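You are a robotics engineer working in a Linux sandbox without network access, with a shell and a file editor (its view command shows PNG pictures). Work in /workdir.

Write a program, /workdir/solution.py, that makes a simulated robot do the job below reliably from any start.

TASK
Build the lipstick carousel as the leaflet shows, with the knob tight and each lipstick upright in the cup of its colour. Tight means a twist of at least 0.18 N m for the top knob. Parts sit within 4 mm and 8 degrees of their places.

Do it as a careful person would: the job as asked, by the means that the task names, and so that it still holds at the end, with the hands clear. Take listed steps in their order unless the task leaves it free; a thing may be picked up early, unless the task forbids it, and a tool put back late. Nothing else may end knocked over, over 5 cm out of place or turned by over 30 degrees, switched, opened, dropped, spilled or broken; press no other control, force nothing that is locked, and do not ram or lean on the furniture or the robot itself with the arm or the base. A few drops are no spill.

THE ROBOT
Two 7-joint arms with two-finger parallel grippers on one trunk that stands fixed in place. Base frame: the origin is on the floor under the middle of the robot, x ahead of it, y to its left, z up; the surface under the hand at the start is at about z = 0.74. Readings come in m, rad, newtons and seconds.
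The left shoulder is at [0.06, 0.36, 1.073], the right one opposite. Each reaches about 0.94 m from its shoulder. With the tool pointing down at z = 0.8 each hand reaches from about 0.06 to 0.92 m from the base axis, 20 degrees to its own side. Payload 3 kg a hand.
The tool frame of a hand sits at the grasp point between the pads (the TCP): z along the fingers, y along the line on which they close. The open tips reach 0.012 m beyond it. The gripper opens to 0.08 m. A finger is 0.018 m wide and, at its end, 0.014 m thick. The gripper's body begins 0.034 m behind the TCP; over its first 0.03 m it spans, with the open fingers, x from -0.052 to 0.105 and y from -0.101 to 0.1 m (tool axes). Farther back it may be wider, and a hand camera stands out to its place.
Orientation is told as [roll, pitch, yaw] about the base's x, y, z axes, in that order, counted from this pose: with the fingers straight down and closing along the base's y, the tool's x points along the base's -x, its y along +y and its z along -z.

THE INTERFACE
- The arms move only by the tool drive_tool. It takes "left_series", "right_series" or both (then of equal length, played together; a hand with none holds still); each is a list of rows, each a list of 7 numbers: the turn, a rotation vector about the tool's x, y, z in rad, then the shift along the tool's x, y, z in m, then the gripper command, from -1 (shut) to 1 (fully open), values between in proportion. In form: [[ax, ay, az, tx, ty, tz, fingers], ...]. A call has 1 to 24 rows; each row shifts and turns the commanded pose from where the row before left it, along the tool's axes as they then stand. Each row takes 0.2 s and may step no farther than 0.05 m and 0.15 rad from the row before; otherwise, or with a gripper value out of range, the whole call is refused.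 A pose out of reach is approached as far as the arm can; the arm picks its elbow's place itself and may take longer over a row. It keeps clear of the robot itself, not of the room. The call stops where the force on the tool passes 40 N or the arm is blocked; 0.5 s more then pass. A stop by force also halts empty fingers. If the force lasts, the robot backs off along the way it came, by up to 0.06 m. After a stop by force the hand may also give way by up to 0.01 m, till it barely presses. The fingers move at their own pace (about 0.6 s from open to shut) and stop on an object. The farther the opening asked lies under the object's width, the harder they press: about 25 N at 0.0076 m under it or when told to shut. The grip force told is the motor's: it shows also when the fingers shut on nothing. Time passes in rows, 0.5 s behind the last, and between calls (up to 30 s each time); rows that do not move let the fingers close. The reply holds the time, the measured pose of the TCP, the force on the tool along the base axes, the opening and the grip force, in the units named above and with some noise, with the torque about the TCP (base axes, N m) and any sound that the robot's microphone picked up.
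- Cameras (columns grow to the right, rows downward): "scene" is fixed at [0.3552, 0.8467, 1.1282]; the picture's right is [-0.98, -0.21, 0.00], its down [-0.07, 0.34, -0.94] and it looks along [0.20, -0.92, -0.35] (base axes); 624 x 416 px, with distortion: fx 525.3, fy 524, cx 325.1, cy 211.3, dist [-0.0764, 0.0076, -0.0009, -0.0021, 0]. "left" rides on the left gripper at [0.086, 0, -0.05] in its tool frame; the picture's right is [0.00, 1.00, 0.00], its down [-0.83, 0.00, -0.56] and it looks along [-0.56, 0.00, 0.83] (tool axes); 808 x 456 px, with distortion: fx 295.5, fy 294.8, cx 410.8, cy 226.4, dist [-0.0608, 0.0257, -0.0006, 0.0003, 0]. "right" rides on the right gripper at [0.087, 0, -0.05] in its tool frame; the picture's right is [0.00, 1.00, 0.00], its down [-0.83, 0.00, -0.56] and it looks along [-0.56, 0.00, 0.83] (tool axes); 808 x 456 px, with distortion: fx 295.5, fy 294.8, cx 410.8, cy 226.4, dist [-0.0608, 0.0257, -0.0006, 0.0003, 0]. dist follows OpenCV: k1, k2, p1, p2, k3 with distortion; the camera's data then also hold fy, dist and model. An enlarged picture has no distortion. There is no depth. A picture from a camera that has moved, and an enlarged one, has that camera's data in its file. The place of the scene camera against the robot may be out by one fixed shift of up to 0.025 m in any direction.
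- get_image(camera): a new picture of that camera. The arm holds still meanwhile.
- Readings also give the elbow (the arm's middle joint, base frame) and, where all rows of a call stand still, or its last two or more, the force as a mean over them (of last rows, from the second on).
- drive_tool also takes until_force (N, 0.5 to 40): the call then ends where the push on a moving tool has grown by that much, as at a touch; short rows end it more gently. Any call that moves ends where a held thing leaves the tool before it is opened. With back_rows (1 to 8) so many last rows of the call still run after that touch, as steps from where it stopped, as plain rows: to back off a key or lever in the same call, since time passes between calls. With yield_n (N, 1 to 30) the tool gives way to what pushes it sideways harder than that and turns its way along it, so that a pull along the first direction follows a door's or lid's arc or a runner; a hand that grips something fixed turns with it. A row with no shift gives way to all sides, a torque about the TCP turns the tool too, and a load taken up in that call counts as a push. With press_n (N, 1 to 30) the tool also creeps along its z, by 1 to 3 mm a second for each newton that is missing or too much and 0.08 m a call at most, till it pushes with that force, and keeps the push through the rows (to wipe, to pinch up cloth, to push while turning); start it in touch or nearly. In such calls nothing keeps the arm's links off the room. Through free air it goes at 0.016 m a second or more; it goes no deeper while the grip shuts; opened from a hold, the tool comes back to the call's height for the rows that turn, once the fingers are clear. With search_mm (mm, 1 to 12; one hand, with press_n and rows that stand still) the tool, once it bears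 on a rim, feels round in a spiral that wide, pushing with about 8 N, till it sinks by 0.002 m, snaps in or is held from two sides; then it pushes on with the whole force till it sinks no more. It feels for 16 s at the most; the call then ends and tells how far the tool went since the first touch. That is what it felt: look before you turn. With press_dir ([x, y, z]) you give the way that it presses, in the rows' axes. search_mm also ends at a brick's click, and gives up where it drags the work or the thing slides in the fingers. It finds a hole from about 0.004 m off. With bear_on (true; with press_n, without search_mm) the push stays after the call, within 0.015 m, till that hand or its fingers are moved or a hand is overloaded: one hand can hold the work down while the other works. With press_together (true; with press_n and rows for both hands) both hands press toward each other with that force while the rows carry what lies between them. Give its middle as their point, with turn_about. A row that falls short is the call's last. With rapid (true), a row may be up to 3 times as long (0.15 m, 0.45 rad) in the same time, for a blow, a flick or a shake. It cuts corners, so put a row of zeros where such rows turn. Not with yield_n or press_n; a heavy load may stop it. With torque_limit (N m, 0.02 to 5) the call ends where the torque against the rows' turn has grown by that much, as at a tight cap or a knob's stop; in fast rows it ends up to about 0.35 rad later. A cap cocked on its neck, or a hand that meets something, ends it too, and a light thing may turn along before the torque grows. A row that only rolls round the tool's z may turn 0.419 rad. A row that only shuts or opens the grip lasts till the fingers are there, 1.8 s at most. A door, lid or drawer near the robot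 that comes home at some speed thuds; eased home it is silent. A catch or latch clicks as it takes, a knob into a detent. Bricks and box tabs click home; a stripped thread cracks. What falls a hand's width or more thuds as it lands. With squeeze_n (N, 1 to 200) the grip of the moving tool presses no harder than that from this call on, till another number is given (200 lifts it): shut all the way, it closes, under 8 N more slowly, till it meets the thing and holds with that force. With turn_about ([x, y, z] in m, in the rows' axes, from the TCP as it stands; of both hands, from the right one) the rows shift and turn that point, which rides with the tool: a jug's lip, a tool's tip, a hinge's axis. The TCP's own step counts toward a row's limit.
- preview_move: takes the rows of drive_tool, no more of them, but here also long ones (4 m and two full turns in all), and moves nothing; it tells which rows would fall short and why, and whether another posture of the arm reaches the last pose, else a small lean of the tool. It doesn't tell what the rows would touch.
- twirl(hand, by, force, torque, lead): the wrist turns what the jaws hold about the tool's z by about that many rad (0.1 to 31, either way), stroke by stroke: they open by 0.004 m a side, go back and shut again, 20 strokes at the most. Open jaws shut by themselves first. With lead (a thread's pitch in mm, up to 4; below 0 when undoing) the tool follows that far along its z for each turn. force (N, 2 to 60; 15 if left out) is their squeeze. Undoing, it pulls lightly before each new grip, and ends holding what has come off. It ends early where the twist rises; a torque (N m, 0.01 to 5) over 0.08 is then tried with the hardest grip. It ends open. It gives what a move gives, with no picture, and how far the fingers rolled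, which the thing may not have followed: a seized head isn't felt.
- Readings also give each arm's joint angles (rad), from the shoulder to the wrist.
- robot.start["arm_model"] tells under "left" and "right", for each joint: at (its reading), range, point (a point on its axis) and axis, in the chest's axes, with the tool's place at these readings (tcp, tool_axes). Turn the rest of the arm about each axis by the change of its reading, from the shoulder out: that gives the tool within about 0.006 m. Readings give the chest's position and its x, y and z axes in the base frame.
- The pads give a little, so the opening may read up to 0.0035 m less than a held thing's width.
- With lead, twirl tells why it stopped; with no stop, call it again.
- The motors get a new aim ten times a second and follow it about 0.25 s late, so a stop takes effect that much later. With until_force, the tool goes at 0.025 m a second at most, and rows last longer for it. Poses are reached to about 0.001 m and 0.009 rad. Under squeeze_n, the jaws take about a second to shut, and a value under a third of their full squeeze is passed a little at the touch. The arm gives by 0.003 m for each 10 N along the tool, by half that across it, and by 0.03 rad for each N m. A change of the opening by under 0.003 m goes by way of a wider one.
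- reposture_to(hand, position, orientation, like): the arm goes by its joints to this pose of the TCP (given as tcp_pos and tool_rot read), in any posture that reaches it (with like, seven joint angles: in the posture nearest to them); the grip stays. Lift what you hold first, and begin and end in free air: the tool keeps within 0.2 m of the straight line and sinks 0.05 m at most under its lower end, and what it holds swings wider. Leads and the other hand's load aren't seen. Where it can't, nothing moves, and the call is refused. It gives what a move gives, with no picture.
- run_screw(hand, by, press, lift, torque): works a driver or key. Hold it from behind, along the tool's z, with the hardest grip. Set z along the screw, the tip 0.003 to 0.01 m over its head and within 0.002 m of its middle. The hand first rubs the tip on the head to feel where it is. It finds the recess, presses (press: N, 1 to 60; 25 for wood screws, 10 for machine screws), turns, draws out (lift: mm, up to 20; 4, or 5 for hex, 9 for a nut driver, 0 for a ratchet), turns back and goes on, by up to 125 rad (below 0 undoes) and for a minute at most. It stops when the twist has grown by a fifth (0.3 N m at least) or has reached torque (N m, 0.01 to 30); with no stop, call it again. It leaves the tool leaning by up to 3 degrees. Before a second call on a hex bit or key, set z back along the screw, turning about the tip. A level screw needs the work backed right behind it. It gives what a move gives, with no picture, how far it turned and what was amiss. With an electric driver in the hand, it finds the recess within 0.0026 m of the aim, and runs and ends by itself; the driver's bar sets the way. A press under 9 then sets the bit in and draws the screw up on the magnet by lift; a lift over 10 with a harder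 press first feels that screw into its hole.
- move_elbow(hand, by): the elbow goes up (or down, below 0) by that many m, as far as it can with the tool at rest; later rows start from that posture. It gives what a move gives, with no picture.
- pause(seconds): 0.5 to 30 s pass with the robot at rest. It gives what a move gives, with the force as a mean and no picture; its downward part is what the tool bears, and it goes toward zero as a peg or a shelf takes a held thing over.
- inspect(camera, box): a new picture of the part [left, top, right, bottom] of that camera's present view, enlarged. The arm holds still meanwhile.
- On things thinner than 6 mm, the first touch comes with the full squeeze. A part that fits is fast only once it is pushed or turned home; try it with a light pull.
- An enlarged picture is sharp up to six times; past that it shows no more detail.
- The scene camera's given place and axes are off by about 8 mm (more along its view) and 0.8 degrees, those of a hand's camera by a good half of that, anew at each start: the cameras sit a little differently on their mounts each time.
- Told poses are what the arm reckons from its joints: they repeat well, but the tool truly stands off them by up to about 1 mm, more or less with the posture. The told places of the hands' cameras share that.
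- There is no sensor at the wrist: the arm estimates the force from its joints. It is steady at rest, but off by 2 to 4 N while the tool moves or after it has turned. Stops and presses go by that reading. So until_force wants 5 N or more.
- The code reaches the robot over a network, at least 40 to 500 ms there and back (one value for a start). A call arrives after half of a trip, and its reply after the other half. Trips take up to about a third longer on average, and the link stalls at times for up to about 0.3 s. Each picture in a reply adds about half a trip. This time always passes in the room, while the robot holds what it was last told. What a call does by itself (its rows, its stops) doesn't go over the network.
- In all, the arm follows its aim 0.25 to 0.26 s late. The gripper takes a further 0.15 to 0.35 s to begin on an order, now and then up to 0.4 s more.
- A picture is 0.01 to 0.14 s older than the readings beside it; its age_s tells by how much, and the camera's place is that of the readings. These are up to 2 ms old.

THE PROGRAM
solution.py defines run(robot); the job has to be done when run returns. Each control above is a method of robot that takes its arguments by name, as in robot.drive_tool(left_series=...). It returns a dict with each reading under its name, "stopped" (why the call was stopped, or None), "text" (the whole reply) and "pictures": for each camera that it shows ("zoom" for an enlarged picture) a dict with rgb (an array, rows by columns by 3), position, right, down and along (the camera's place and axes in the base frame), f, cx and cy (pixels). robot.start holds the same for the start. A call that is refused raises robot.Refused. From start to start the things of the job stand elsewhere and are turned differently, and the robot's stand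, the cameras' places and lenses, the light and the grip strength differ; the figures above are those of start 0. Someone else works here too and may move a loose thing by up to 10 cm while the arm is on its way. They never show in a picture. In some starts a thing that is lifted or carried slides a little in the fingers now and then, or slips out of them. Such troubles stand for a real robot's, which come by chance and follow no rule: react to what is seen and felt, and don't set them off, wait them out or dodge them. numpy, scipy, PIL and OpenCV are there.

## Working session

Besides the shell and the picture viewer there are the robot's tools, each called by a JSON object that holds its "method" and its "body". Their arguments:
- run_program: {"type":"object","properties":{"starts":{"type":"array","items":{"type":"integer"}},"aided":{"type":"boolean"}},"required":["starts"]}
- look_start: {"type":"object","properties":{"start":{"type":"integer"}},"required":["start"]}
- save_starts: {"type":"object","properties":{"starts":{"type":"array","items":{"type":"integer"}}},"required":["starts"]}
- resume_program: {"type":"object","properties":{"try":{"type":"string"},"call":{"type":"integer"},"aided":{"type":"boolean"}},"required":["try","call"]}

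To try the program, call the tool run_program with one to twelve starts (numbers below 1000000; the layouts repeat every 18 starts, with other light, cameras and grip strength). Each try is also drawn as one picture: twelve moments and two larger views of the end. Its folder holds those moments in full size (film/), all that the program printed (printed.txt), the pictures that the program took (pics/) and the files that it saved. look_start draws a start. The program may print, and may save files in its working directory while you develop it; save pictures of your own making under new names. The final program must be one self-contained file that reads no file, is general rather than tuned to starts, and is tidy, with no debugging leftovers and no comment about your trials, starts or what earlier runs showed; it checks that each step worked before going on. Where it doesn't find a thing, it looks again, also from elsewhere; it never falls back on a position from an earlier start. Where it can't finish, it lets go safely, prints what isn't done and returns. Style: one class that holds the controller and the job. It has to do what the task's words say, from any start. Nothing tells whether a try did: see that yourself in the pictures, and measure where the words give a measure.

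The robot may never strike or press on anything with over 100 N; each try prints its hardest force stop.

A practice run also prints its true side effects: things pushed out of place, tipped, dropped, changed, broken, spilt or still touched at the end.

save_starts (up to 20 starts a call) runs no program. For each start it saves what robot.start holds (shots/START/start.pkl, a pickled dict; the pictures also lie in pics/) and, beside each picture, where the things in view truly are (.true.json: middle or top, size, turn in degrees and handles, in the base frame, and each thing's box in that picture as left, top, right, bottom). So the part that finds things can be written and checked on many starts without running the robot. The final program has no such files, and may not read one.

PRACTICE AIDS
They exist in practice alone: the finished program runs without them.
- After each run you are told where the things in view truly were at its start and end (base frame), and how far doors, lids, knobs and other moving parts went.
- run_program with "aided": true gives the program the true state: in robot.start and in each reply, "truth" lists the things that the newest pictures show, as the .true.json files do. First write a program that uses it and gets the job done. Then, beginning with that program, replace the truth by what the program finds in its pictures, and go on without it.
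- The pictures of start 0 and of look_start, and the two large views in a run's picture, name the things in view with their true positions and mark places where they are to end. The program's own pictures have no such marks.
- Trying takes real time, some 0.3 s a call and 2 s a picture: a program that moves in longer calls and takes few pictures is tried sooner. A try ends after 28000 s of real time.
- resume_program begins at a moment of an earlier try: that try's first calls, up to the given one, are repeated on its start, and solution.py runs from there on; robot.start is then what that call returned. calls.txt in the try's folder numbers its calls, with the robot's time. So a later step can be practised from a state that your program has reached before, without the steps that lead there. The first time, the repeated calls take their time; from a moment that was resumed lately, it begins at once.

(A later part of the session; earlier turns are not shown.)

View /workdir/my/a.png

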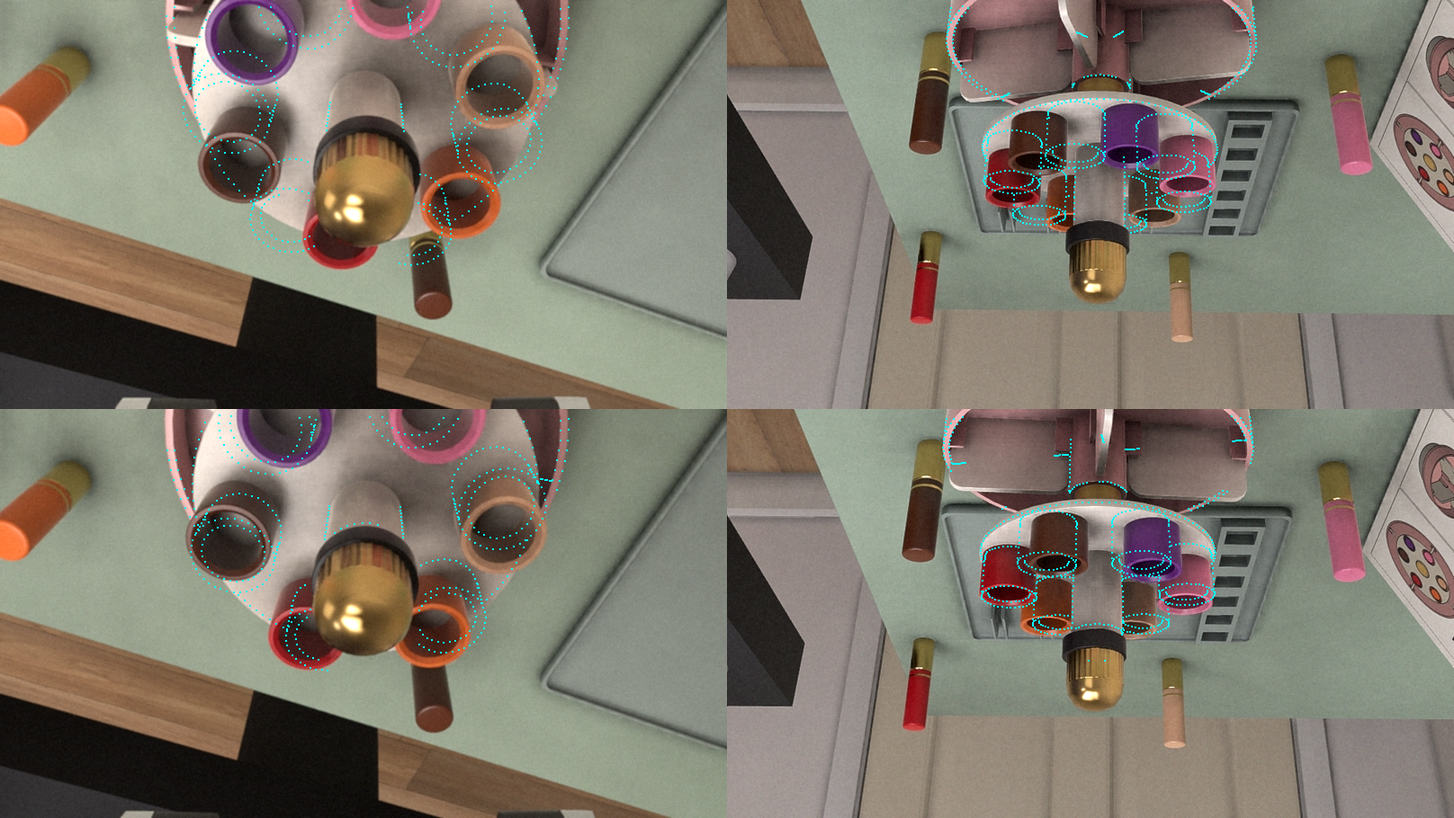

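```bash
cd /workdir && wc -l src/*.py && cat build.sh && cat src/40_job.py | sed -n 1,420p
```

```text
   85 src/00_head.py
  172 src/10_shapes.py
  292 src/20_vision.py
  152 src/30_search.py
  159 src/35_plan.py
  726 src/40_job.py
 1586 total
#!/bin/sh
# ./build.sh -> solution.py with logging;  ./build.sh final -> clean solution.py
cd /workdir && cat src/[0-9]*.py dev/devtools.py > dev/sol.py
if [ "$1" = final ]; then cat src/[0-9]*.py | grep -v '#dev$' > solution.py; else cp dev/sol.py solution.py; fi
def within_reach(arm, tool):
    """The pose, shifted to or from the shoulder where the arm could not stretch or fold so far."""
    inward, stretch = (arm.shoulder - tool[:3, 3]) * (1, 1, 0), posture(arm, tool)[0]
    return pose(inward / norm(inward) * (stretch - np.clip(stretch, FOLDED, STRETCHED))) @ tool


def rows_for(path, opening):
    steps = [inv(before) @ after for before, after in pairwise(path)]
    fingers = np.clip(opening / 0.04 - 1, -1, 1)
    return np.round([[*turn_of(step), *step[:3, 3], fingers] for step in steps], 6).tolist()


def leg(arm, start, goal, pace):
    """Poses for the rows of a straight move that begins and ends gently."""
    marks = [between(arm, start, goal, share) for share in np.linspace(0, 1, 13)]
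    steps = [inv(before) @ after for before, after in pairwise(marks)]
    rows = 12 * max(max(norm(step[:3, 3]) / pace, norm(turn_of(step)) / 0.14) for step in steps)
    speeds = [0.5, *[1] * int(np.ceil(rows - 1.2)), 0.55, 0.15]
    return [between(arm, start, goal, share) for share in np.cumsum(speeds) / sum(speeds)]


def viewpoint(spot, distance, yaw, slant):
    """The tool's pose from which its camera looks at a spot, slanted from the vertical."""
    camera = pose(spot, yaw * UP) @ pose(turn=(0, -slant, 0)) @ DOWN @ spin(TURN / 4)
    return camera @ pose(-distance * UP) @ inv(CAMERA_MOUNT)


# ------------------------------------------------------------------------------ the job

# The left hand's first views, mirrored for the right one: x, y, distance, yaw, slant.
SURVEY = [(0.74, 0.36, 0.38, 0, 0.45), (0.6, 0.27, 0.42, -1.5, 0.6), (0.72, 0, 0.44, -0.4, 0.7),
          (0.48, 0.02, 0.36, -0.2, 0.35), (0.58, 0.22, 0.4, 1.2, 0.5), (0.46, 0.36, 0.36, 0, 0.3)]
NOOKS = [(0.86, 0.38), (0.86, -0.38), (0.7, 0), (0.52, 0.38), (0.52, -0.38), (0.4, 0)]
CALIBRATION = [0.004, 0.004, 0.008, 0.008, 0.008, 0.008, MM, MM, MM]
BRISK, GENTLE = 0.045, 0.003  # m for each row
STROKE = 1.9  # rad that the hand turns the knob, either side of the wrist's middle
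PITCH, KNOB_HOME = 1.25 * MM, 154.4 * MM
TIGHT = 0.25  # N m; leaves a margin over 0.18 for the error of the reading


class CarouselBuilder:
    """Controls both arms and builds the carousel. A step that fails raises RuntimeError."""

    def __init__(self, robot):
        self.robot, self.readings = robot, robot.start
        self.arms = [self.new_arm("left", 1), self.new_arm("right", -1)]
        self.things = [Record(name=name, shape=MODELS[name], pose=None, failures=[])
                       for name in [*MODELS, "bearing", *["divider"] * 3]]
        self.leaflet, self.base, self.large, self.small = self.named("leaflet", "base", "turntable")
        self.places = self.list_places()
        self.clutter = self.bare = None  # maps of the table's edges and of its free surface
        self.step = None  # the transfer that is under way
        self.last_seen = []  # spots where things were lost from sight
        self.knob_twist = 0

    def new_arm(self, name, side):
        picture = self.robot.start["pictures"][name]
        arm = Record(name=name, side=side, shoulder=np.array([0.06, 0.36 * side, 1.073]),
                     lens=lens_of(picture), frame=np.array(picture["rgb"].shape[1::-1]),
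                     mount_error=np.eye(4), shift=np.zeros(3), bias=np.zeros(6),
                     rest=pose((0.35, 0.52 * side, 1.06)) @ DOWN, opening=0.08, load=None, hold=None)
        self.match_readings(arm, picture)
        return arm

    def list_places(self):
        """The leaflet's steps. Seats are a part's possible poses on its carrier; it goes in by
        depth, and may be let go and slide the last stretch where the post keeps the hand off.
        """
        def place(name, carrier, seat, turns, depth, slide=0):
            return Record(name=name, carrier=carrier, depth=depth * MM, slide=slide * MM, thing=None,
                          seats=[seat @ spin(k * TURN / turns) for k in range(turns)])

        def on_post(name, height, turns=72):
            return place(name, self.base, raised(spin(TURN / 8), height * MM), turns,
                         164 - height, max(130 - height, 0))

        return [on_post("bearing", 16.8), on_post("large turntable", 25.8, 4),
                *(place("divider", self.large, spin(k * TURN / 4) @ pose((0.047, 0, 0.004)), 2, 42)
                  for k in range(4)),
                on_post("sleeve", 71.8), on_post("bearing", 93.8),
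                on_post("small turntable", 102.8, 4), on_post("washer", 146.4),
                on_post("knob", 161),
                *(place(shade + " lipstick", self.small, pose(cup_place(shade) * MM), 72, 20)
                  for shade in SHADES)]

    def named(self, *words):
        return [thing for thing in self.things if thing.name.endswith(words)]

    def standing(self):
        """The things whose poses are known, other than those in the hands."""
        return [thing for thing in self.things if thing.pose is not None
                and not among(thing, [arm.load for arm in self.arms])]

    def missing(self):
        return [thing.name for thing in self.things if thing.pose is None]

    def loose(self):
        """The parts that have not been put on the carousel."""
        return [thing for thing in self.named(*GRIPS)
                if not among(thing, [place.thing for place in self.places])]

    def loose_near(self, thing, radius):
        """The loose parts within a radius of a thing, the nearest first."""
        def distance(other):
            return norm((other.pose - thing.pose)[:2, 3])

        return sorted((other for other in self.loose() if distance(other) < radius), key=distance)

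    def free_places(self, name):
        return [place for place in self.places if place.name == name and place.thing is None]

    def decks(self):
        """The base and the turntables that are on it."""
        return [deck for deck in (self.base, self.large, self.small)
                if not among(deck, self.loose())]

    def other(self, arm):
        return self.arms[arm is self.arms[0]]

    # Moving the arms

    def tool(self, arm):
        told = pose(self.readings[arm.name + "_tcp_pos"],
                    Rotation.from_euler("xyz", self.readings[arm.name + "_tool_rot"]).as_rotvec())
        return pose(arm.shift) @ nudged(told @ DOWN, arm.bias)

    def match_readings(self, arm, picture):
        """Makes the readings of the tool's pose agree with the place told for its camera."""
        LOG('bias', arm.name, (told_camera(picture) @ inv(CAMERA_MOUNT) - pose(-arm.shift) @ self.tool(arm))[:3, 3] * 1000, turn_of(told_camera(picture) @ inv(CAMERA_MOUNT) @ inv(self.tool(arm))) * 1000)  #dev
        arm.bias = np.zeros(6)
        read, told = self.tool(arm), pose(arm.shift) @ told_camera(picture) @ inv(CAMERA_MOUNT)
        arm.bias = np.r_[(told - read)[:3, 3], turn_of(told @ inv(read))]

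    def width(self, arm):
        return self.readings[arm.name + "_grip_width"]

    def drive(self, arm, path, **options):
        """Takes the tool through a pose for each row; returns why it was stopped, if it was."""
        rows = rows_for([self.tool(arm), *path], arm.opening)
        for first in range(0, len(rows), 24):
            self.readings = self.robot.drive_tool(**{arm.name + "_series": rows[first:first + 24]},
                                                  **options)
            if arm.load is not None:
                self.check_load(arm)
            if self.readings["stopped"]:
                break
        return self.readings["stopped"]

    def centre_load(self, arm):
        """Shut fingers have their load midway between them."""
        held = inv(self.tool(arm)) @ arm.load.pose
        held[1, 3] -= carried(held, self.step.grip.tips * UP)[1]
        arm.hold, arm.load.pose = inv(held), self.tool(arm) @ held

    def check_load(self, arm):
        thing = arm.load
        thing.pose = self.tool(arm) @ inv(arm.hold)
        width = self.step.grip.width
        if not max(width - 4.5 * MM, 0.4 * MM) < self.width(arm) < width + 2 * MM:
            arm.load = None
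            self.set_fingers(arm, self.width(arm) + 0.01)
            raise RuntimeError(f"the {thing.name} does not sit in the fingers")

    def set_fingers(self, arm, opening):
        arm.opening = opening
        self.drive(arm, [self.tool(arm)] * 2)

    def glide(self, arm, *corners, pace=BRISK):
        """Moves through free air, straight from one pose to the next."""
        corners = [within_reach(arm, corner) for corner in corners]
        path = [within_reach(arm, frame) for start, goal in pairwise([self.tool(arm), *corners])
                if norm(goal - start) > 1e-4 for frame in leg(arm, start, goal, pace)]
        stopped = self.drive(arm, path + [corners[-1]])
        if stopped:
            raise RuntimeError(f"the {arm.name} arm was stopped: {stopped}")

    def settle(self, arm, goal, tolerance=1.2 * MM):
        """Moves to a pose near by and works off what the joints' friction leaves undone."""
        for _ in range(4):
            self.glide(arm, goal, pace=0.02)
            error = inv(goal) @ self.tool(arm)
            LOG('  settle', error[:3, 3] * 1000, turn_of(error) * 1000)  #dev
            if max(norm(error[:3, 3] * (1, 1, 0.3)), norm(turn_of(error)) / 15) < tolerance:
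                return
        if norm(error[:3, 3]) > 3 * MM:
            raise RuntimeError(f"the {arm.name} arm does not reach its pose")

    def lower(self, arm, goal):
        """Goes down until the tool touches; returns how far it stays above the goal."""
        self.drive(arm, leg(arm, self.tool(arm), goal, GENTLE), until_force=7)
        LOG('  lower', (self.tool(arm) - goal)[:3, 3] * 1000, self.readings['stopped'], self.readings[arm.name + '_force'])  #dev
        return (self.tool(arm) - goal)[2, 3]

    def raise_elbow(self, arm):
        """Brings the elbow back up where turns of the wrist have swung it aside."""
        across = wrist_frame(arm, self.tool(arm)[:3, 3], -UP)[:3, 1]
        if abs((self.readings[arm.name + "_elbow"] - arm.shoulder) @ across) > 0.12:
            LOG('  elbow', self.readings[arm.name + "_elbow"], self.readings[arm.name + '_joint angles'])  #dev
            self.readings = self.robot.move_elbow(hand=arm.name, by=0.15)
            LOG('  elbow', self.readings[arm.name + "_elbow"], self.readings[arm.name + '_joint angles'])  #dev

    def travel(self, arm, goal, stay_high=False):
        """Moves over everything that stands on the table, and then down to a pose."""
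        self.raise_elbow(arm)
        start, goal, other = self.tool(arm), within_reach(arm, goal), self.other(arm)
        way = [between(arm, start, goal, share) for share in np.linspace(0, 1, 25)]
        if min(norm((frame - self.tool(other))[:2, 3]) for frame in way[12:]) < 0.29:
            self.glide(other, other.rest)
        heights = relief(self.standing(), wide=True).clip(TABLE + 0.075)
        load = [] if arm.load is None else [carried(inv(arm.hold), arm.load.shape.cloud)]
        top = 0.025 + max(frame[2, 3] + intrusion(heights, arm, frame, self.width(arm), load=load)
                          for frame in way)
        corners = [raised(frame, max(top - frame[2, 3], 0)) for frame in (start, goal)]
        self.glide(arm, *corners, *[goal] * (not stay_high))

    def stand_by(self, arm):
        """Brings a hand to where it is clear of the work and its camera sees the carousel."""
        spot = self.base.pose[:3, 3] * (1, 1, 0) + (max(0.4 - self.base.pose[0, 3], 0), 0, 1.03)
        goal = pose(spot, -arm.side * TURN / 4 * UP) @ pose((-0.38, 0, 0), (0, -0.26, 0)) @ DOWN
        if norm((goal - self.tool(arm))[:3, 3]) > 0.02:
            arm.opening = 0.08
            self.travel(arm, goal, stay_high=True)

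    # Looking

    def look(self, arm, spot=None, radius=None):
        """A new view from a hand's camera, enlarged to a radius about a spot if one is given."""
        if spot is None:
            picture = self.robot.get_image(camera=arm.name)["pictures"][arm.name]
        else:
            ray = arm.lens @ carried(inv(self.tool(arm) @ CAMERA_MOUNT @ arm.mount_error), spot)
            half = arm.frame * np.clip(radius * arm.lens[1, 1] / ray[2] / arm.frame[1], 1 / 12, 0.5)
            middle = np.clip(ray[:2] / ray[2], half, arm.frame - half)
            limits = [round(limit) for limit in (*(middle - half), *(middle + half))]
            picture = self.robot.inspect(camera=arm.name, box=limits)["pictures"]["zoom"]
        self.match_readings(arm, picture)
        screens = [Record(shape=gripper(round(self.width(hand) / MM)), pose=self.tool(hand))
                   for hand in self.arms]
        screens += [Record(shape=hand.load.shape, pose=hand.load.pose)
                    for hand in self.arms if hand.load is not None]
        return TAG(make_view(picture, arm, screens), picture)  #dev
        return make_view(picture, arm, screens)

    def survey(self):
        """Looks over the table, calibrates the cameras on the large parts and finds the rest."""
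        views = []
        for arm in self.arms:
            other = self.other(arm)
            self.glide(other, other.rest)
            for x, y, distance, yaw, slant in SURVEY:
                self.glide(arm, viewpoint((x, y * arm.side, TABLE), distance, yaw * arm.side, slant))
                views.append(self.look(arm))
            arm.table_tone = table_tone(views[-len(SURVEY):])
        search(self.named("base", "turntable"), views, [], spread=0.015, least=0.05)
        self.calibrate(views, 0.015)
        for thing in self.things:
            thing.pose = None
        search([self.leaflet], views, [], spread=0.05, least=0.3)
        self.search_missing(views, WORK_AREA, fallen=False)
        if self.leaflet.pose is None or self.base.pose is None:
            raise RuntimeError("the leaflet or the base is not to be seen")
        self.calibrate(views, 0.004)
        evidence = evidence_maps(views, self.standing(), WORK_AREA)
        self.clutter = abs(evidence(TABLE + 0.006, None))
        self.bare = evidence(TABLE, list(COLOURS).index("table")) - self.clutter > 0.35
        for thing in self.things:  #dev
            SHOW('survey', thing, views, self)  #dev
        LOG('arms', [(a.mount_error[:3, 3] * 1000, turn_of(a.mount_error) * 1000, a.shift * 1000) for a in self.arms])  #dev

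    def calibrate(self, views, spread):
        if self.base.pose is not None:
            self.base.pose[2, 3] = TABLE
        groups = [([thing], table_slack(thing, rise=(0.3 if thing is self.base else 3) * MM))
                  for thing in self.standing()]
        fit(groups, views, self.standing(), spread, [(arm, CALIBRATION) for arm in self.arms])

    def search_missing(self, views, area, fallen):
        SNAP('search_missing', self, views, area)  #dev
        for words in (("base", "turntable"), ("divider", "lipstick"),
                      ("bearing", "sleeve", "washer", "knob")):
            missing = [thing for thing in self.named(*words) if thing.pose is None]
            if missing:
                search(missing, views, self.standing(), area, fallen=fallen)

    def look_around(self, spot):
        """Views of a spot from three sides, and the area that they cover."""
        arm, views = self.arms[int(spot[1] < 0)], []
        arm.opening = 0.08
        for yaw in np.arctan2(spot[1] - arm.shoulder[1], spot[0]) + np.array([-0.9, 0, 0.9]):
            self.travel(arm, viewpoint(spot, 0.35, yaw, 0.6), stay_high=True)
            views.append(self.look(arm))
        return views, np.add.outer(spot[:2], (-0.22, 0.22))

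    def lose(self, thing):
        if thing.pose is not None:
            self.last_seen.append(thing.pose[:2, 3])
        thing.pose = None

    def find_missing(self):
        """Looks where things were last seen, and then all over, until every one is found."""
        nooks = list(NOOKS)
        for _ in range(2 * len(NOOKS)):
            if not self.missing() or not self.last_seen + nooks:
                break
            views, area = self.look_around((*(self.last_seen or nooks).pop(0), TABLE))
            for thing in self.loose():
                if thing.pose is not None:
                    seen = match(thing, views, self.standing())
                    if seen.shown > 1 and seen.score < 0.15:
                        SHOW('gone', thing, views, self)  #dev
                        self.lose(thing)
            sought = [thing for thing in self.things if thing.pose is None]  #dev
            self.search_missing(views, area, fallen=True)
            for thing in sought:  #dev
                SHOW('found', thing, views, self)  #dev
        self.last_seen = []
        if self.missing():
            raise RuntimeError("not to be seen: " + ", ".join(self.missing()))

    def find_carousel(self):
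        """Finds the carousel anew by its uppermost deck; returns the views of it."""
        top = self.decks()[-1]
        views, area = self.look_around(top.pose[:3, 3])
        found = Record(name=top.name, pose=None)
        search([found], views, [self.leaflet], area, least=0.3, level=top.pose[2, 3])
        if found.pose is not None:
            LOG('carousel moved', (found.pose - top.pose)[:3, 3] * 1000)  #dev
            top.pose = self.nearest_twin(top, found.pose, views)
            self.base.pose[:2, 3] = found.pose[:2, 3]
        for deck in reversed(self.decks()):
            self.track(views[0].arm, views, deck)
        return views

    def nearest_twin(self, deck, frame, views):
        """Of the poses in which a deck looks as in this one, that which its parts bear out."""
        seats = [(place.thing.shape, place.seats[0]) for place in self.places
                 if place.carrier is deck and place.thing is not None]

        def merit(twin):
            parts = [Record(shape=shape, pose=twin @ seat) for shape, seat in seats]
            return (sum(is_seen(part, views, [deck]) for part in parts),
                    -abs(yaw_of(inv(deck.pose) @ twin)))

        angles = np.arange(0, TURN, deck.shape.period or TURN)
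        return max((frame @ spin(angle) for angle in angles), key=merit)

    def watch(self, arm, spot):
        """The other hand's view of a spot on the carousel."""
        return self.look(self.other(arm), spot - 0.22 * (spot[2] - TABLE) * UP, 0.095)

    def track(self, arm, views, carrier):
        """Follows the carousel, which slides and turns freely, and the hand's load, which may
        have slid and swung in the fingers. The last view's camera may be out by a little.
        """
        SNAP('track', self, arm, views, carrier)  #dev
        self.base.pose[2, 3] = TABLE
        self.reseat(self.places)
        decks = self.decks()
        groups = [(decks, [1.5 * MM, 1.5 * MM, MM, 0, 0, 0]),
                  *(([deck], [0.3 * MM] * 3 + [0, 0, 0.05]) for deck in decks[1:])]
        views[-1].arm = Record(**vars(views[-1].arm))
        cameras = [(views[-1].arm, [0] * 6 + [1.5 * MM] * 3)]
        fit(groups, views, self.standing(), 0.006, cameras)
        if carrier.shape.period:
            turn_to_fit(carrier, views)
            self.reseat(self.places)
        if arm.load is not None:
            self.centre_load(arm)
            before = arm.load.pose  #dev
            axes = self.tool(arm)[:3, :3]  #dev
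            slack = [0.004, MM, 0.004, 0.01, 0.06, 0.02 * bool(arm.load.shape.period)]
            groups.append(([arm.load], slack_along(self.tool(arm), slack)))
            fit(groups[-1:], views, self.standing(), 0.016)
        fit(groups, views, self.standing(), 0.006, cameras)
        self.reseat([place for place in self.places if place.carrier is not self.base])
        for thing in decks:  #dev
            SHOW('  track', thing, views, self)  #dev
        LOG('  watcher', (views[-1].arm.shift - self.arms[views[-1].arm.side < 0].shift) * 1000)  #dev
        if match(decks[-1], views, self.standing()).score < 0.25:
            raise RuntimeError("the carousel is not where it was")
        if arm.load is not None:
            LOG('  in hand', axes.T @ (arm.load.pose - before)[:3, 3] * 1000, axes.T @ turn_of(arm.load.pose @ inv(before)) * 1000)  #dev
            SHOW('  load', arm.load, views, self)  #dev
            if not is_seen(arm.load, views, self.standing()):
                raise RuntimeError(f"the {arm.load.name} is not seen in the fingers")
            arm.hold = inv(arm.load.pose) @ self.tool(arm)

    def reseat(self, places):
        """Lets the parts in these places follow their carriers; a turntable keeps its turn."""
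        for place in places:
            if place.thing is not None:
                seat = place.carrier.pose @ place.seats[0]
                if place.name.endswith("turntable"):
                    seat = pose(seat[:3, 3], yaw_of(place.thing.pose) * UP)
                place.thing.pose = seat

    def confirm(self, thing, place, seat, views):
        """Notes a thing as being in its place if the views bear that out, and else as lost."""
        last, thing.pose = thing.pose, place.carrier.pose @ seat
        lean = 0.003 if place.carrier is self.base else 0.03
        slack = [MM, MM, 0.003, lean, lean, 0.1 * bool(thing.shape.period)]
        fit([([thing], slack)], views, self.standing(), 0.004)
        error = inv(place.carrier.pose @ seat) @ thing.pose
        LOG('  seat', error[:3, 3] * 1000, turn_of(error) * 1000)  #dev
        SHOW('  seat', thing, views, self)  #dev
        place.thing = thing
        if not (is_seen(thing, views, self.standing()) and norm(error[:3, 3]) < 0.003
                and lean_of(error) < 0.12):
            place.thing, thing.pose = None, last
            self.lose(thing)

    # Planning

    def plan_transfer(self, thing, places, others):
        """Chooses the arm, the grip, the place and the pose in it for a thing."""
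        heights, grip = relief([other for other in others if other is not thing]), grip_on(thing)
        floor = carried(thing.pose, thing.shape.cloud)[:, 2].min() + 1.5 * MM
        setting_costs = {}

        def setting(arm, hold, place, seat):
```

```bash
cd /workdir && sed -n 414,730p src/40_job.py
```

```text
    def plan_transfer(self, thing, places, others):
        """Chooses the arm, the grip, the place and the pose in it for a thing."""
        heights, grip = relief([other for other in others if other is not thing]), grip_on(thing)
        floor = carried(thing.pose, thing.shape.cloud)[:, 2].min() + 1.5 * MM
        setting_costs = {}

        def setting(arm, hold, place, seat):
            tool = place.carrier.pose @ seat @ hold
            # With its camera on its own side, a hand leaves the other hand a second view.
            yield 0.4 * abs(wrapped(yaw_of(tool) - 2.2 * arm.side))
            yield strain(arm, tool) + repeat_cost(thing, tool)
            fall = fall_height(heights, arm, tool, grip)
            yield (np.inf if fall > place.slide else 3 + 5 * fall if fall
                   else crowding(heights, arm, tool, release_opening(grip)))
            return dict(place=place, seat=seat)

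        def best_setting(arm, hold):
            return cheapest(setting(arm, hold, place, seat)
                            for place in places for seat in place.seats)

        def option(arm, hold, opening, off, cost):
            yield cost
            tool = thing.pose @ hold @ off
            tool = raised(tool, max(floor - lowest_tip(tool), 0))
            yield 6 * max(arm.side * (places[0].carrier.pose - tool)[1, 3], 0)
            yield strain(arm, tool) + repeat_cost(thing, tool)
            kind = arm.name, *np.round(hold if thing.shape.period else hold[2], 3).flat
            if kind not in setting_costs:
                setting_costs[kind] = best_setting(arm, hold).cost
            yield setting_costs[kind]
            yield clutter_cost(self.clutter, tool, opening)
            yield crowding(heights, arm, tool, opening)
            best = best_setting(arm, hold)
            yield best.cost - setting_costs[kind]
            return dict(thing=thing, grip=grip, arm=arm, hold=hold, opening=opening,
                        approach=inv(thing.pose) @ tool, place=best.place, seat=best.seat)

        return cheapest(option(arm, hold, opening, off, cost + extra)
                        for arm, (cost, hold), (extra, opening, off)
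                        in product(self.arms, holds(thing, grip), approaches(thing, grip)))

    def plan_aside(self, thing, obstacles=()):
        """A plan that stands a thing on a free spot. A squat one rights itself from a lean; one
        that cannot be stood up as it lies is first laid down another way round.
        """
        others = [*self.standing(), *obstacles]
        place = Record(carrier=Record(pose=free_spot(thing, others, self.bare)), slide=0)
        lean = 0.4 * (is_lying(thing) and is_squat(thing))
        rest = pose(thing.shape.radius * np.sin(lean) * UP, lean * np.cross(thing.pose[2, :3], UP))
        place.seats = [spin(angle) @ rest for angle in spaced(0, TURN, TURN / 72)]
        plan = self.plan_transfer(thing, [place], others)
        if plan.cost == np.inf and is_lying(thing):
            outward = np.copysign(TURN / 4, place.carrier.pose[1, 3])
            place.seats = [spin(outward + angle) @ lying_pose(thing.name) for angle in (-0.4, 0, 0.4)]
            plan = self.plan_transfer(thing, [place], others)
        return plan

    def plan_step(self, name):
        """A plan that puts a part of this name in its place, or else clears the way for that."""
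        places = self.free_places(name)[:4 if name == "divider" else 1]
        parts = [thing for thing in self.loose() if thing.name == name]
        direct = (self.plan_transfer(part, places, self.standing())
                  for part in parts if not is_lying(part))
        for plan in chain(direct, map(self.plan_aside, self.loose_near(parts[0], 0.13))):
            if plan.cost < np.inf:
                return plan
        raise RuntimeError(f"there is no way to grip the {name}")

    # The steps

    def pick(self, plan):
        arm, thing, views = plan.arm, plan.thing, []
        arm.opening = plan.opening
        slack = table_slack(thing, 0.003, MM)
        if plan.grip.offset:  # a divider, seen edge-on, shows little of its length and height
            slack = slack_along(thing.pose, [0.4 * MM, 3 * MM, 0.4 * MM, 0.04, 0, 0.1])
        above = (carried(thing.pose, thing.shape.cloud)[:, 2].max() + 0.008
                 - lowest_tip(thing.pose @ plan.approach))
        for move, height in ((self.travel, above + 0.08), (self.settle, above)):
            move(arm, raised(thing.pose @ plan.approach, height))
            views.append(self.look(arm, carried(thing.pose, thing.shape.middle),
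                                   thing.shape.size + 0.012))
            fit([([thing], slack)], views, self.standing(), 0.006)
            SHOW('  pick', thing, views, self)  #dev
            if not is_seen(thing, views[-1:], self.standing()):
                raise RuntimeError(f"the {thing.name} is not where it was")
        plan.origin = thing.pose
        self.settle(arm, raised(thing.pose @ plan.approach, above - 0.004))
        leeway = np.clip(above / 5, 2.5 * MM, 4.5 * MM)
        if self.lower(arm, thing.pose @ plan.approach) > leeway:
            raise RuntimeError(f"the fingers do not get down beside the {thing.name}")
        self.set_fingers(arm, 0)
        LOG('  held', (inv(self.tool(arm)) @ thing.pose)[:3, 3] * 1000, self.width(arm), self.readings[arm.name + '_grip_force'], self.readings[arm.name + '_force'])  #dev
        arm.load = thing
        self.centre_load(arm)
        self.check_load(arm)
        self.glide(arm, raised(self.tool(arm), 0.03), pace=0.01)

    def insert(self, plan):
        """Lines the load up over its place and lowers it as far as the hand can follow."""
        arm, thing, place = plan.arm, plan.thing, plan.place

        def seated(height=0.0):
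            return raised(place.carrier.pose @ plan.seat @ arm.hold, height)

        self.travel(arm, seated(place.depth + 0.018))
        self.stand_by(self.other(arm))
        for attempt in range(7):
            mouth = carried(place.carrier.pose @ plan.seat, place.depth * UP)
            views = [self.look(arm, thing.pose[:3, 3], thing.shape.size + 0.035),
                     self.watch(arm, mouth)]
            self.track(arm, views, place.carrier)
            error = inv(self.tool(arm)) @ seated(place.depth + 0.018)
            LOG('  error', error[:3, 3] * 1000, turn_of(error) * 1000)  #dev
            if norm(error[:3, 3]) < 0.005 and norm(turn_of(error)) < 0.07:
                aside = pose(carried(spin(2.1 * attempt), (MM * (attempt > 1), 0, 0)))
                fall = fall_height(relief(self.standing()), arm, seated(), plan.grip)
                self.settle(arm, aside @ seated(place.depth + 0.003), 0.5 * MM)
                leeway = np.clip(place.depth / 3, 2 * MM, 6 * MM)
                if self.lower(arm, aside @ seated(min(fall, place.slide))) < leeway:
                    return
            self.glide(arm, seated(place.depth + 0.018), pace=0.01)
        raise RuntimeError(f"the {thing.name} does not go into its place")

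    def release(self, arm):
        arm.load = None
        self.set_fingers(arm, release_opening(self.step.grip))

    def set_down(self, arm, goal):
        """Lowers the load on to the table or a tray, with the tool at about this pose."""
        self.travel(arm, raised(goal, 0.03))
        self.settle(arm, raised(goal, 0.025))
        self.lower(arm, raised(goal, -0.003))
        self.release(arm)
        self.glide(arm, raised(self.tool(arm), 0.08), pace=0.025)

    def advance_slots(self, step):
        """Pushes the divider between the open fingers round the post, if the way is clear, to
        bring a free slot to where the hand reaches it and the other hand sees it well.
        """
        arm, post, start = step.arm, pose(self.base.pose[:3, 3]), self.tool(step.arm)
        heights = relief([self.leaflet, *(part for part in self.loose() if part is not step.thing)])
        angles = [wrapped(3 / 8 * TURN * arm.side - yaw_of(self.large.pose @ place.seats[0]))
                  for place in self.free_places("divider") if place is not step.place]
        for angle in sorted(angles, key=abs):
            if not 0.25 < abs(angle) < 2.4:
                return
            swing = [post @ spin(angle * (1 - np.cos(phase)) / 2) @ inv(post) @ start
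                     for phase in np.linspace(0, np.pi, int(4 + 11 * abs(angle)))[1:]]
            LOG('  swing', angle, max(strain(arm, tool) + crowding(heights, arm, tool, 0) for tool in swing))  #dev
            if all(strain(arm, tool) + crowding(heights, arm, tool, 0) < 2.5 for tool in swing):
                self.drive(arm, swing)
                self.large.pose = self.large.pose @ spin(yaw_of(self.tool(arm) @ inv(start)))
                self.reseat(self.places)
                return

    def check_seat(self, step):
        """Lifts the open hand and makes sure that the thing has stayed in its place."""
        arm, thing, place = step.arm, step.thing, step.place
        thing.pose = place.carrier.pose @ step.seat
        self.glide(arm, raised(self.tool(arm), 0.08), pace=0.025)
        middle = carried(thing.pose, thing.shape.middle)
        views = [self.look(arm, middle, thing.shape.size + 0.035), self.watch(arm, middle)]
        self.track(arm, views, place.carrier)
        self.confirm(thing, place, step.seat, views)
        if place.thing is None:
            raise RuntimeError(f"the {thing.name} is not seen in its place")

    def transfer(self, plan):
        LOG('==', plan.thing.name, self.readings['t'], plan.arm.name, round(plan.cost, 1), plan.opening, posture(plan.arm, T := plan.thing.pose @ plan.approach), np.degrees([lean_of(T @ DOWN), np.arcsin(T[2, 1]), yaw_of(T @ DOWN)]), '' if among(plan.place, self.places) else ('ASIDE', plan.place.carrier.pose[:3, 3], lean_of(plan.seat)))  #dev
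        arm, place, self.step = plan.arm, plan.place, plan
        self.stand_by(self.other(arm))
        self.pick(plan)
        if among(place, self.places):
            self.insert(plan)
            self.release(arm)
            if place.name == "divider":
                self.advance_slots(plan)
            self.check_seat(plan)
        else:
            self.set_down(arm, place.carrier.pose @ plan.seat @ plan.hold)
            self.lose(plan.thing)
        self.step = None
        self.find_missing()

    def roll(self, arm, steps, **options):
        start = self.tool(arm)
        return self.drive(arm, [start @ spin(angle) for angle in np.cumsum(steps)], **options)

    def turn_knob(self, arm, steps):
        """One stroke, pressing so that the base does not turn along. Returns its twist: the
        wrist's torque at the end, less what it reads once the fingers are open.
        """
        torque, limit = arm.name + "_wrist_torque", TIGHT + 0.1
        self.set_fingers(arm, 0)
        if abs(self.width(arm) - 2 * MODELS["knob"].radius) > 0.003:
            self.set_fingers(arm, 0.046)
            raise RuntimeError("the knob is not between the fingers")
        peak = self.readings[torque][2] + limit
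        if not self.roll(arm, [0, 0, 0, *steps], press_n=14, torque_limit=limit):
            peak = self.readings[torque][2]
        LOG('  stroke', round(posture(arm, self.tool(arm))[1], 2), self.tool(arm)[:3, 3], self.width(arm), self.readings[arm.name + '_force'])  #dev
        self.set_fingers(arm, 0.046)
        return peak - self.readings[torque][2]

    def tighten(self, place):
        """Runs the knob down its thread, then goes on gently until two strokes find it tight."""
        def grip(arm):
            axis = carried(self.base.pose, (KNOB_HOME + 0.018) * UP)
            return wrist_frame(arm, axis, -UP) @ spin(arm.side * TURN / 8 - STROKE)

        arm = min(self.arms, key=lambda arm: abs(posture(arm, grip(arm))[0] - 0.5))
        spot, twists = place.thing.pose[:3, 3], [0, 0]
        self.step = step = Record(arm=arm, thing=place.thing, place=place,
                                  seat=pose((spot - self.base.pose[:3, 3]) * UP))
        self.stand_by(self.other(arm))
        arm.opening = 0.046
        self.travel(arm, raised(grip(arm), 0.045))
        self.track(arm, [self.look(arm, spot - 0.03 * UP, 0.08), self.watch(arm, spot)], self.small)
        self.settle(arm, raised(grip(arm), 0.03))
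        while twists[-1] < TIGHT or max(twists[:-1]) < TIGHT:
            if len(twists) > 35:
                raise RuntimeError("the knob does not get tight")
            self.settle(arm, grip(arm))
            gap = step.seat[2, 3] - KNOB_HOME
            twists.append(self.turn_knob(arm, [0.3] * 12 if gap > 0.6 * PITCH else [0.06] * 15))
            turned = posture(arm, self.tool(arm))[1] + STROKE
            step.seat = raised(step.seat, -min(turned / TURN * PITCH, gap))
            count = int(turned / 0.3) + 3
            self.roll(arm, [-turned / count] * count)
            LOG('  twist', twists[-1], self.readings['t'], self.tool(arm)[2, 3], PEEK(self, self.other(arm)) if twists[-1] > 0.15 else '')  #dev
        self.check_seat(step)
        self.knob_twist, self.step, place.seats = twists[-1], None, [step.seat]

    def clear_corners(self):
        """Sets aside those parts that the turntables would keep the hands from later on."""
        turntables = [Record(shape=MODELS[place.name], pose=self.base.pose @ raised(seat, 0.022))
                      for place in self.places if place.name.endswith("turntable")
                      for seat in place.seats]
        for thing in self.loose_near(self.base, 0.2):
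            if not thing.shape.period:
                later = self.plan_aside(thing, turntables).cost
                LOG('corner', thing.name, later)  #dev
                if later > 9 and (plan := self.plan_aside(thing)).cost < later - 2:
                    self.transfer(plan)

    def follow_leaflet(self):
        if len(self.decks()) == 1:
            self.clear_corners()
        for place in self.places:
            for _ in range(6):
                if place.thing is None:
                    self.transfer(self.plan_step(place.name))
            if place.thing is None:
                raise RuntimeError(f"there is no way to put the {place.name} in its place")
            if place.name == "knob" and self.knob_twist < TIGHT:
                self.tighten(place)

    def check_work(self):
        views = self.find_carousel()
        for place in self.places[-len(SHADES):]:
            self.confirm(place.thing, place, place.seats[0], views)
        if self.loose():
            raise RuntimeError(f"the {self.loose()[0].name} is no longer seen in its cup")

    def free_hands(self):
        for arm in self.arms:
            if arm.load is not None:
                self.set_down(arm, self.step.origin @ arm.hold)
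            elif self.tool(arm)[2, 3] < TABLE + 0.2:
                self.glide(arm, raised(self.tool(arm), 0.08), pace=0.025)

    def take_stock(self):
        """After a setback, finds out what has become of the carousel and of the last part."""
        step = self.step
        if step is not None:
            step.thing.failures.append(self.tool(step.arm))
        self.free_hands()
        views, self.step = self.find_carousel(), None
        if step is not None and among(step.place, self.places):
            self.confirm(step.thing, step.place, step.seat, views)
        elif step is not None:
            self.lose(step.thing)

    def build(self):
        setbacks = []
        while len(setbacks) < 16 and all(setbacks.count(setback) < 4 for setback in setbacks):
            try:
                if self.clutter is None:
                    self.survey()
                else:
                    self.take_stock()
                self.find_missing()
                self.follow_leaflet()
                self.check_work()
                break
            except (RuntimeError, self.robot.Refused) as setback:
                print("Setback:", setback)
                LOG('SETBACK', setback, [(self.width(a), self.tool(a)[:3, 3]) for a in self.arms], self.readings['t'])  #dev
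                setbacks.append(str(setback))
        with suppress(RuntimeError, self.robot.Refused):
            self.free_hands()
            for arm in self.arms:
                self.travel(arm, arm.rest)
        undone = [place.name for place in self.places if place.thing is None]
        undone += ["tightening the knob"] * int(self.knob_twist < TIGHT)
        print("Not done: " + ", ".join(undone) if undone else
              f"The carousel is built; the knob took a twist of {self.knob_twist:.2f} N m.")


def run(robot):
    robot = RECORD(robot)  #dev
    CarouselBuilder(robot).build()
```

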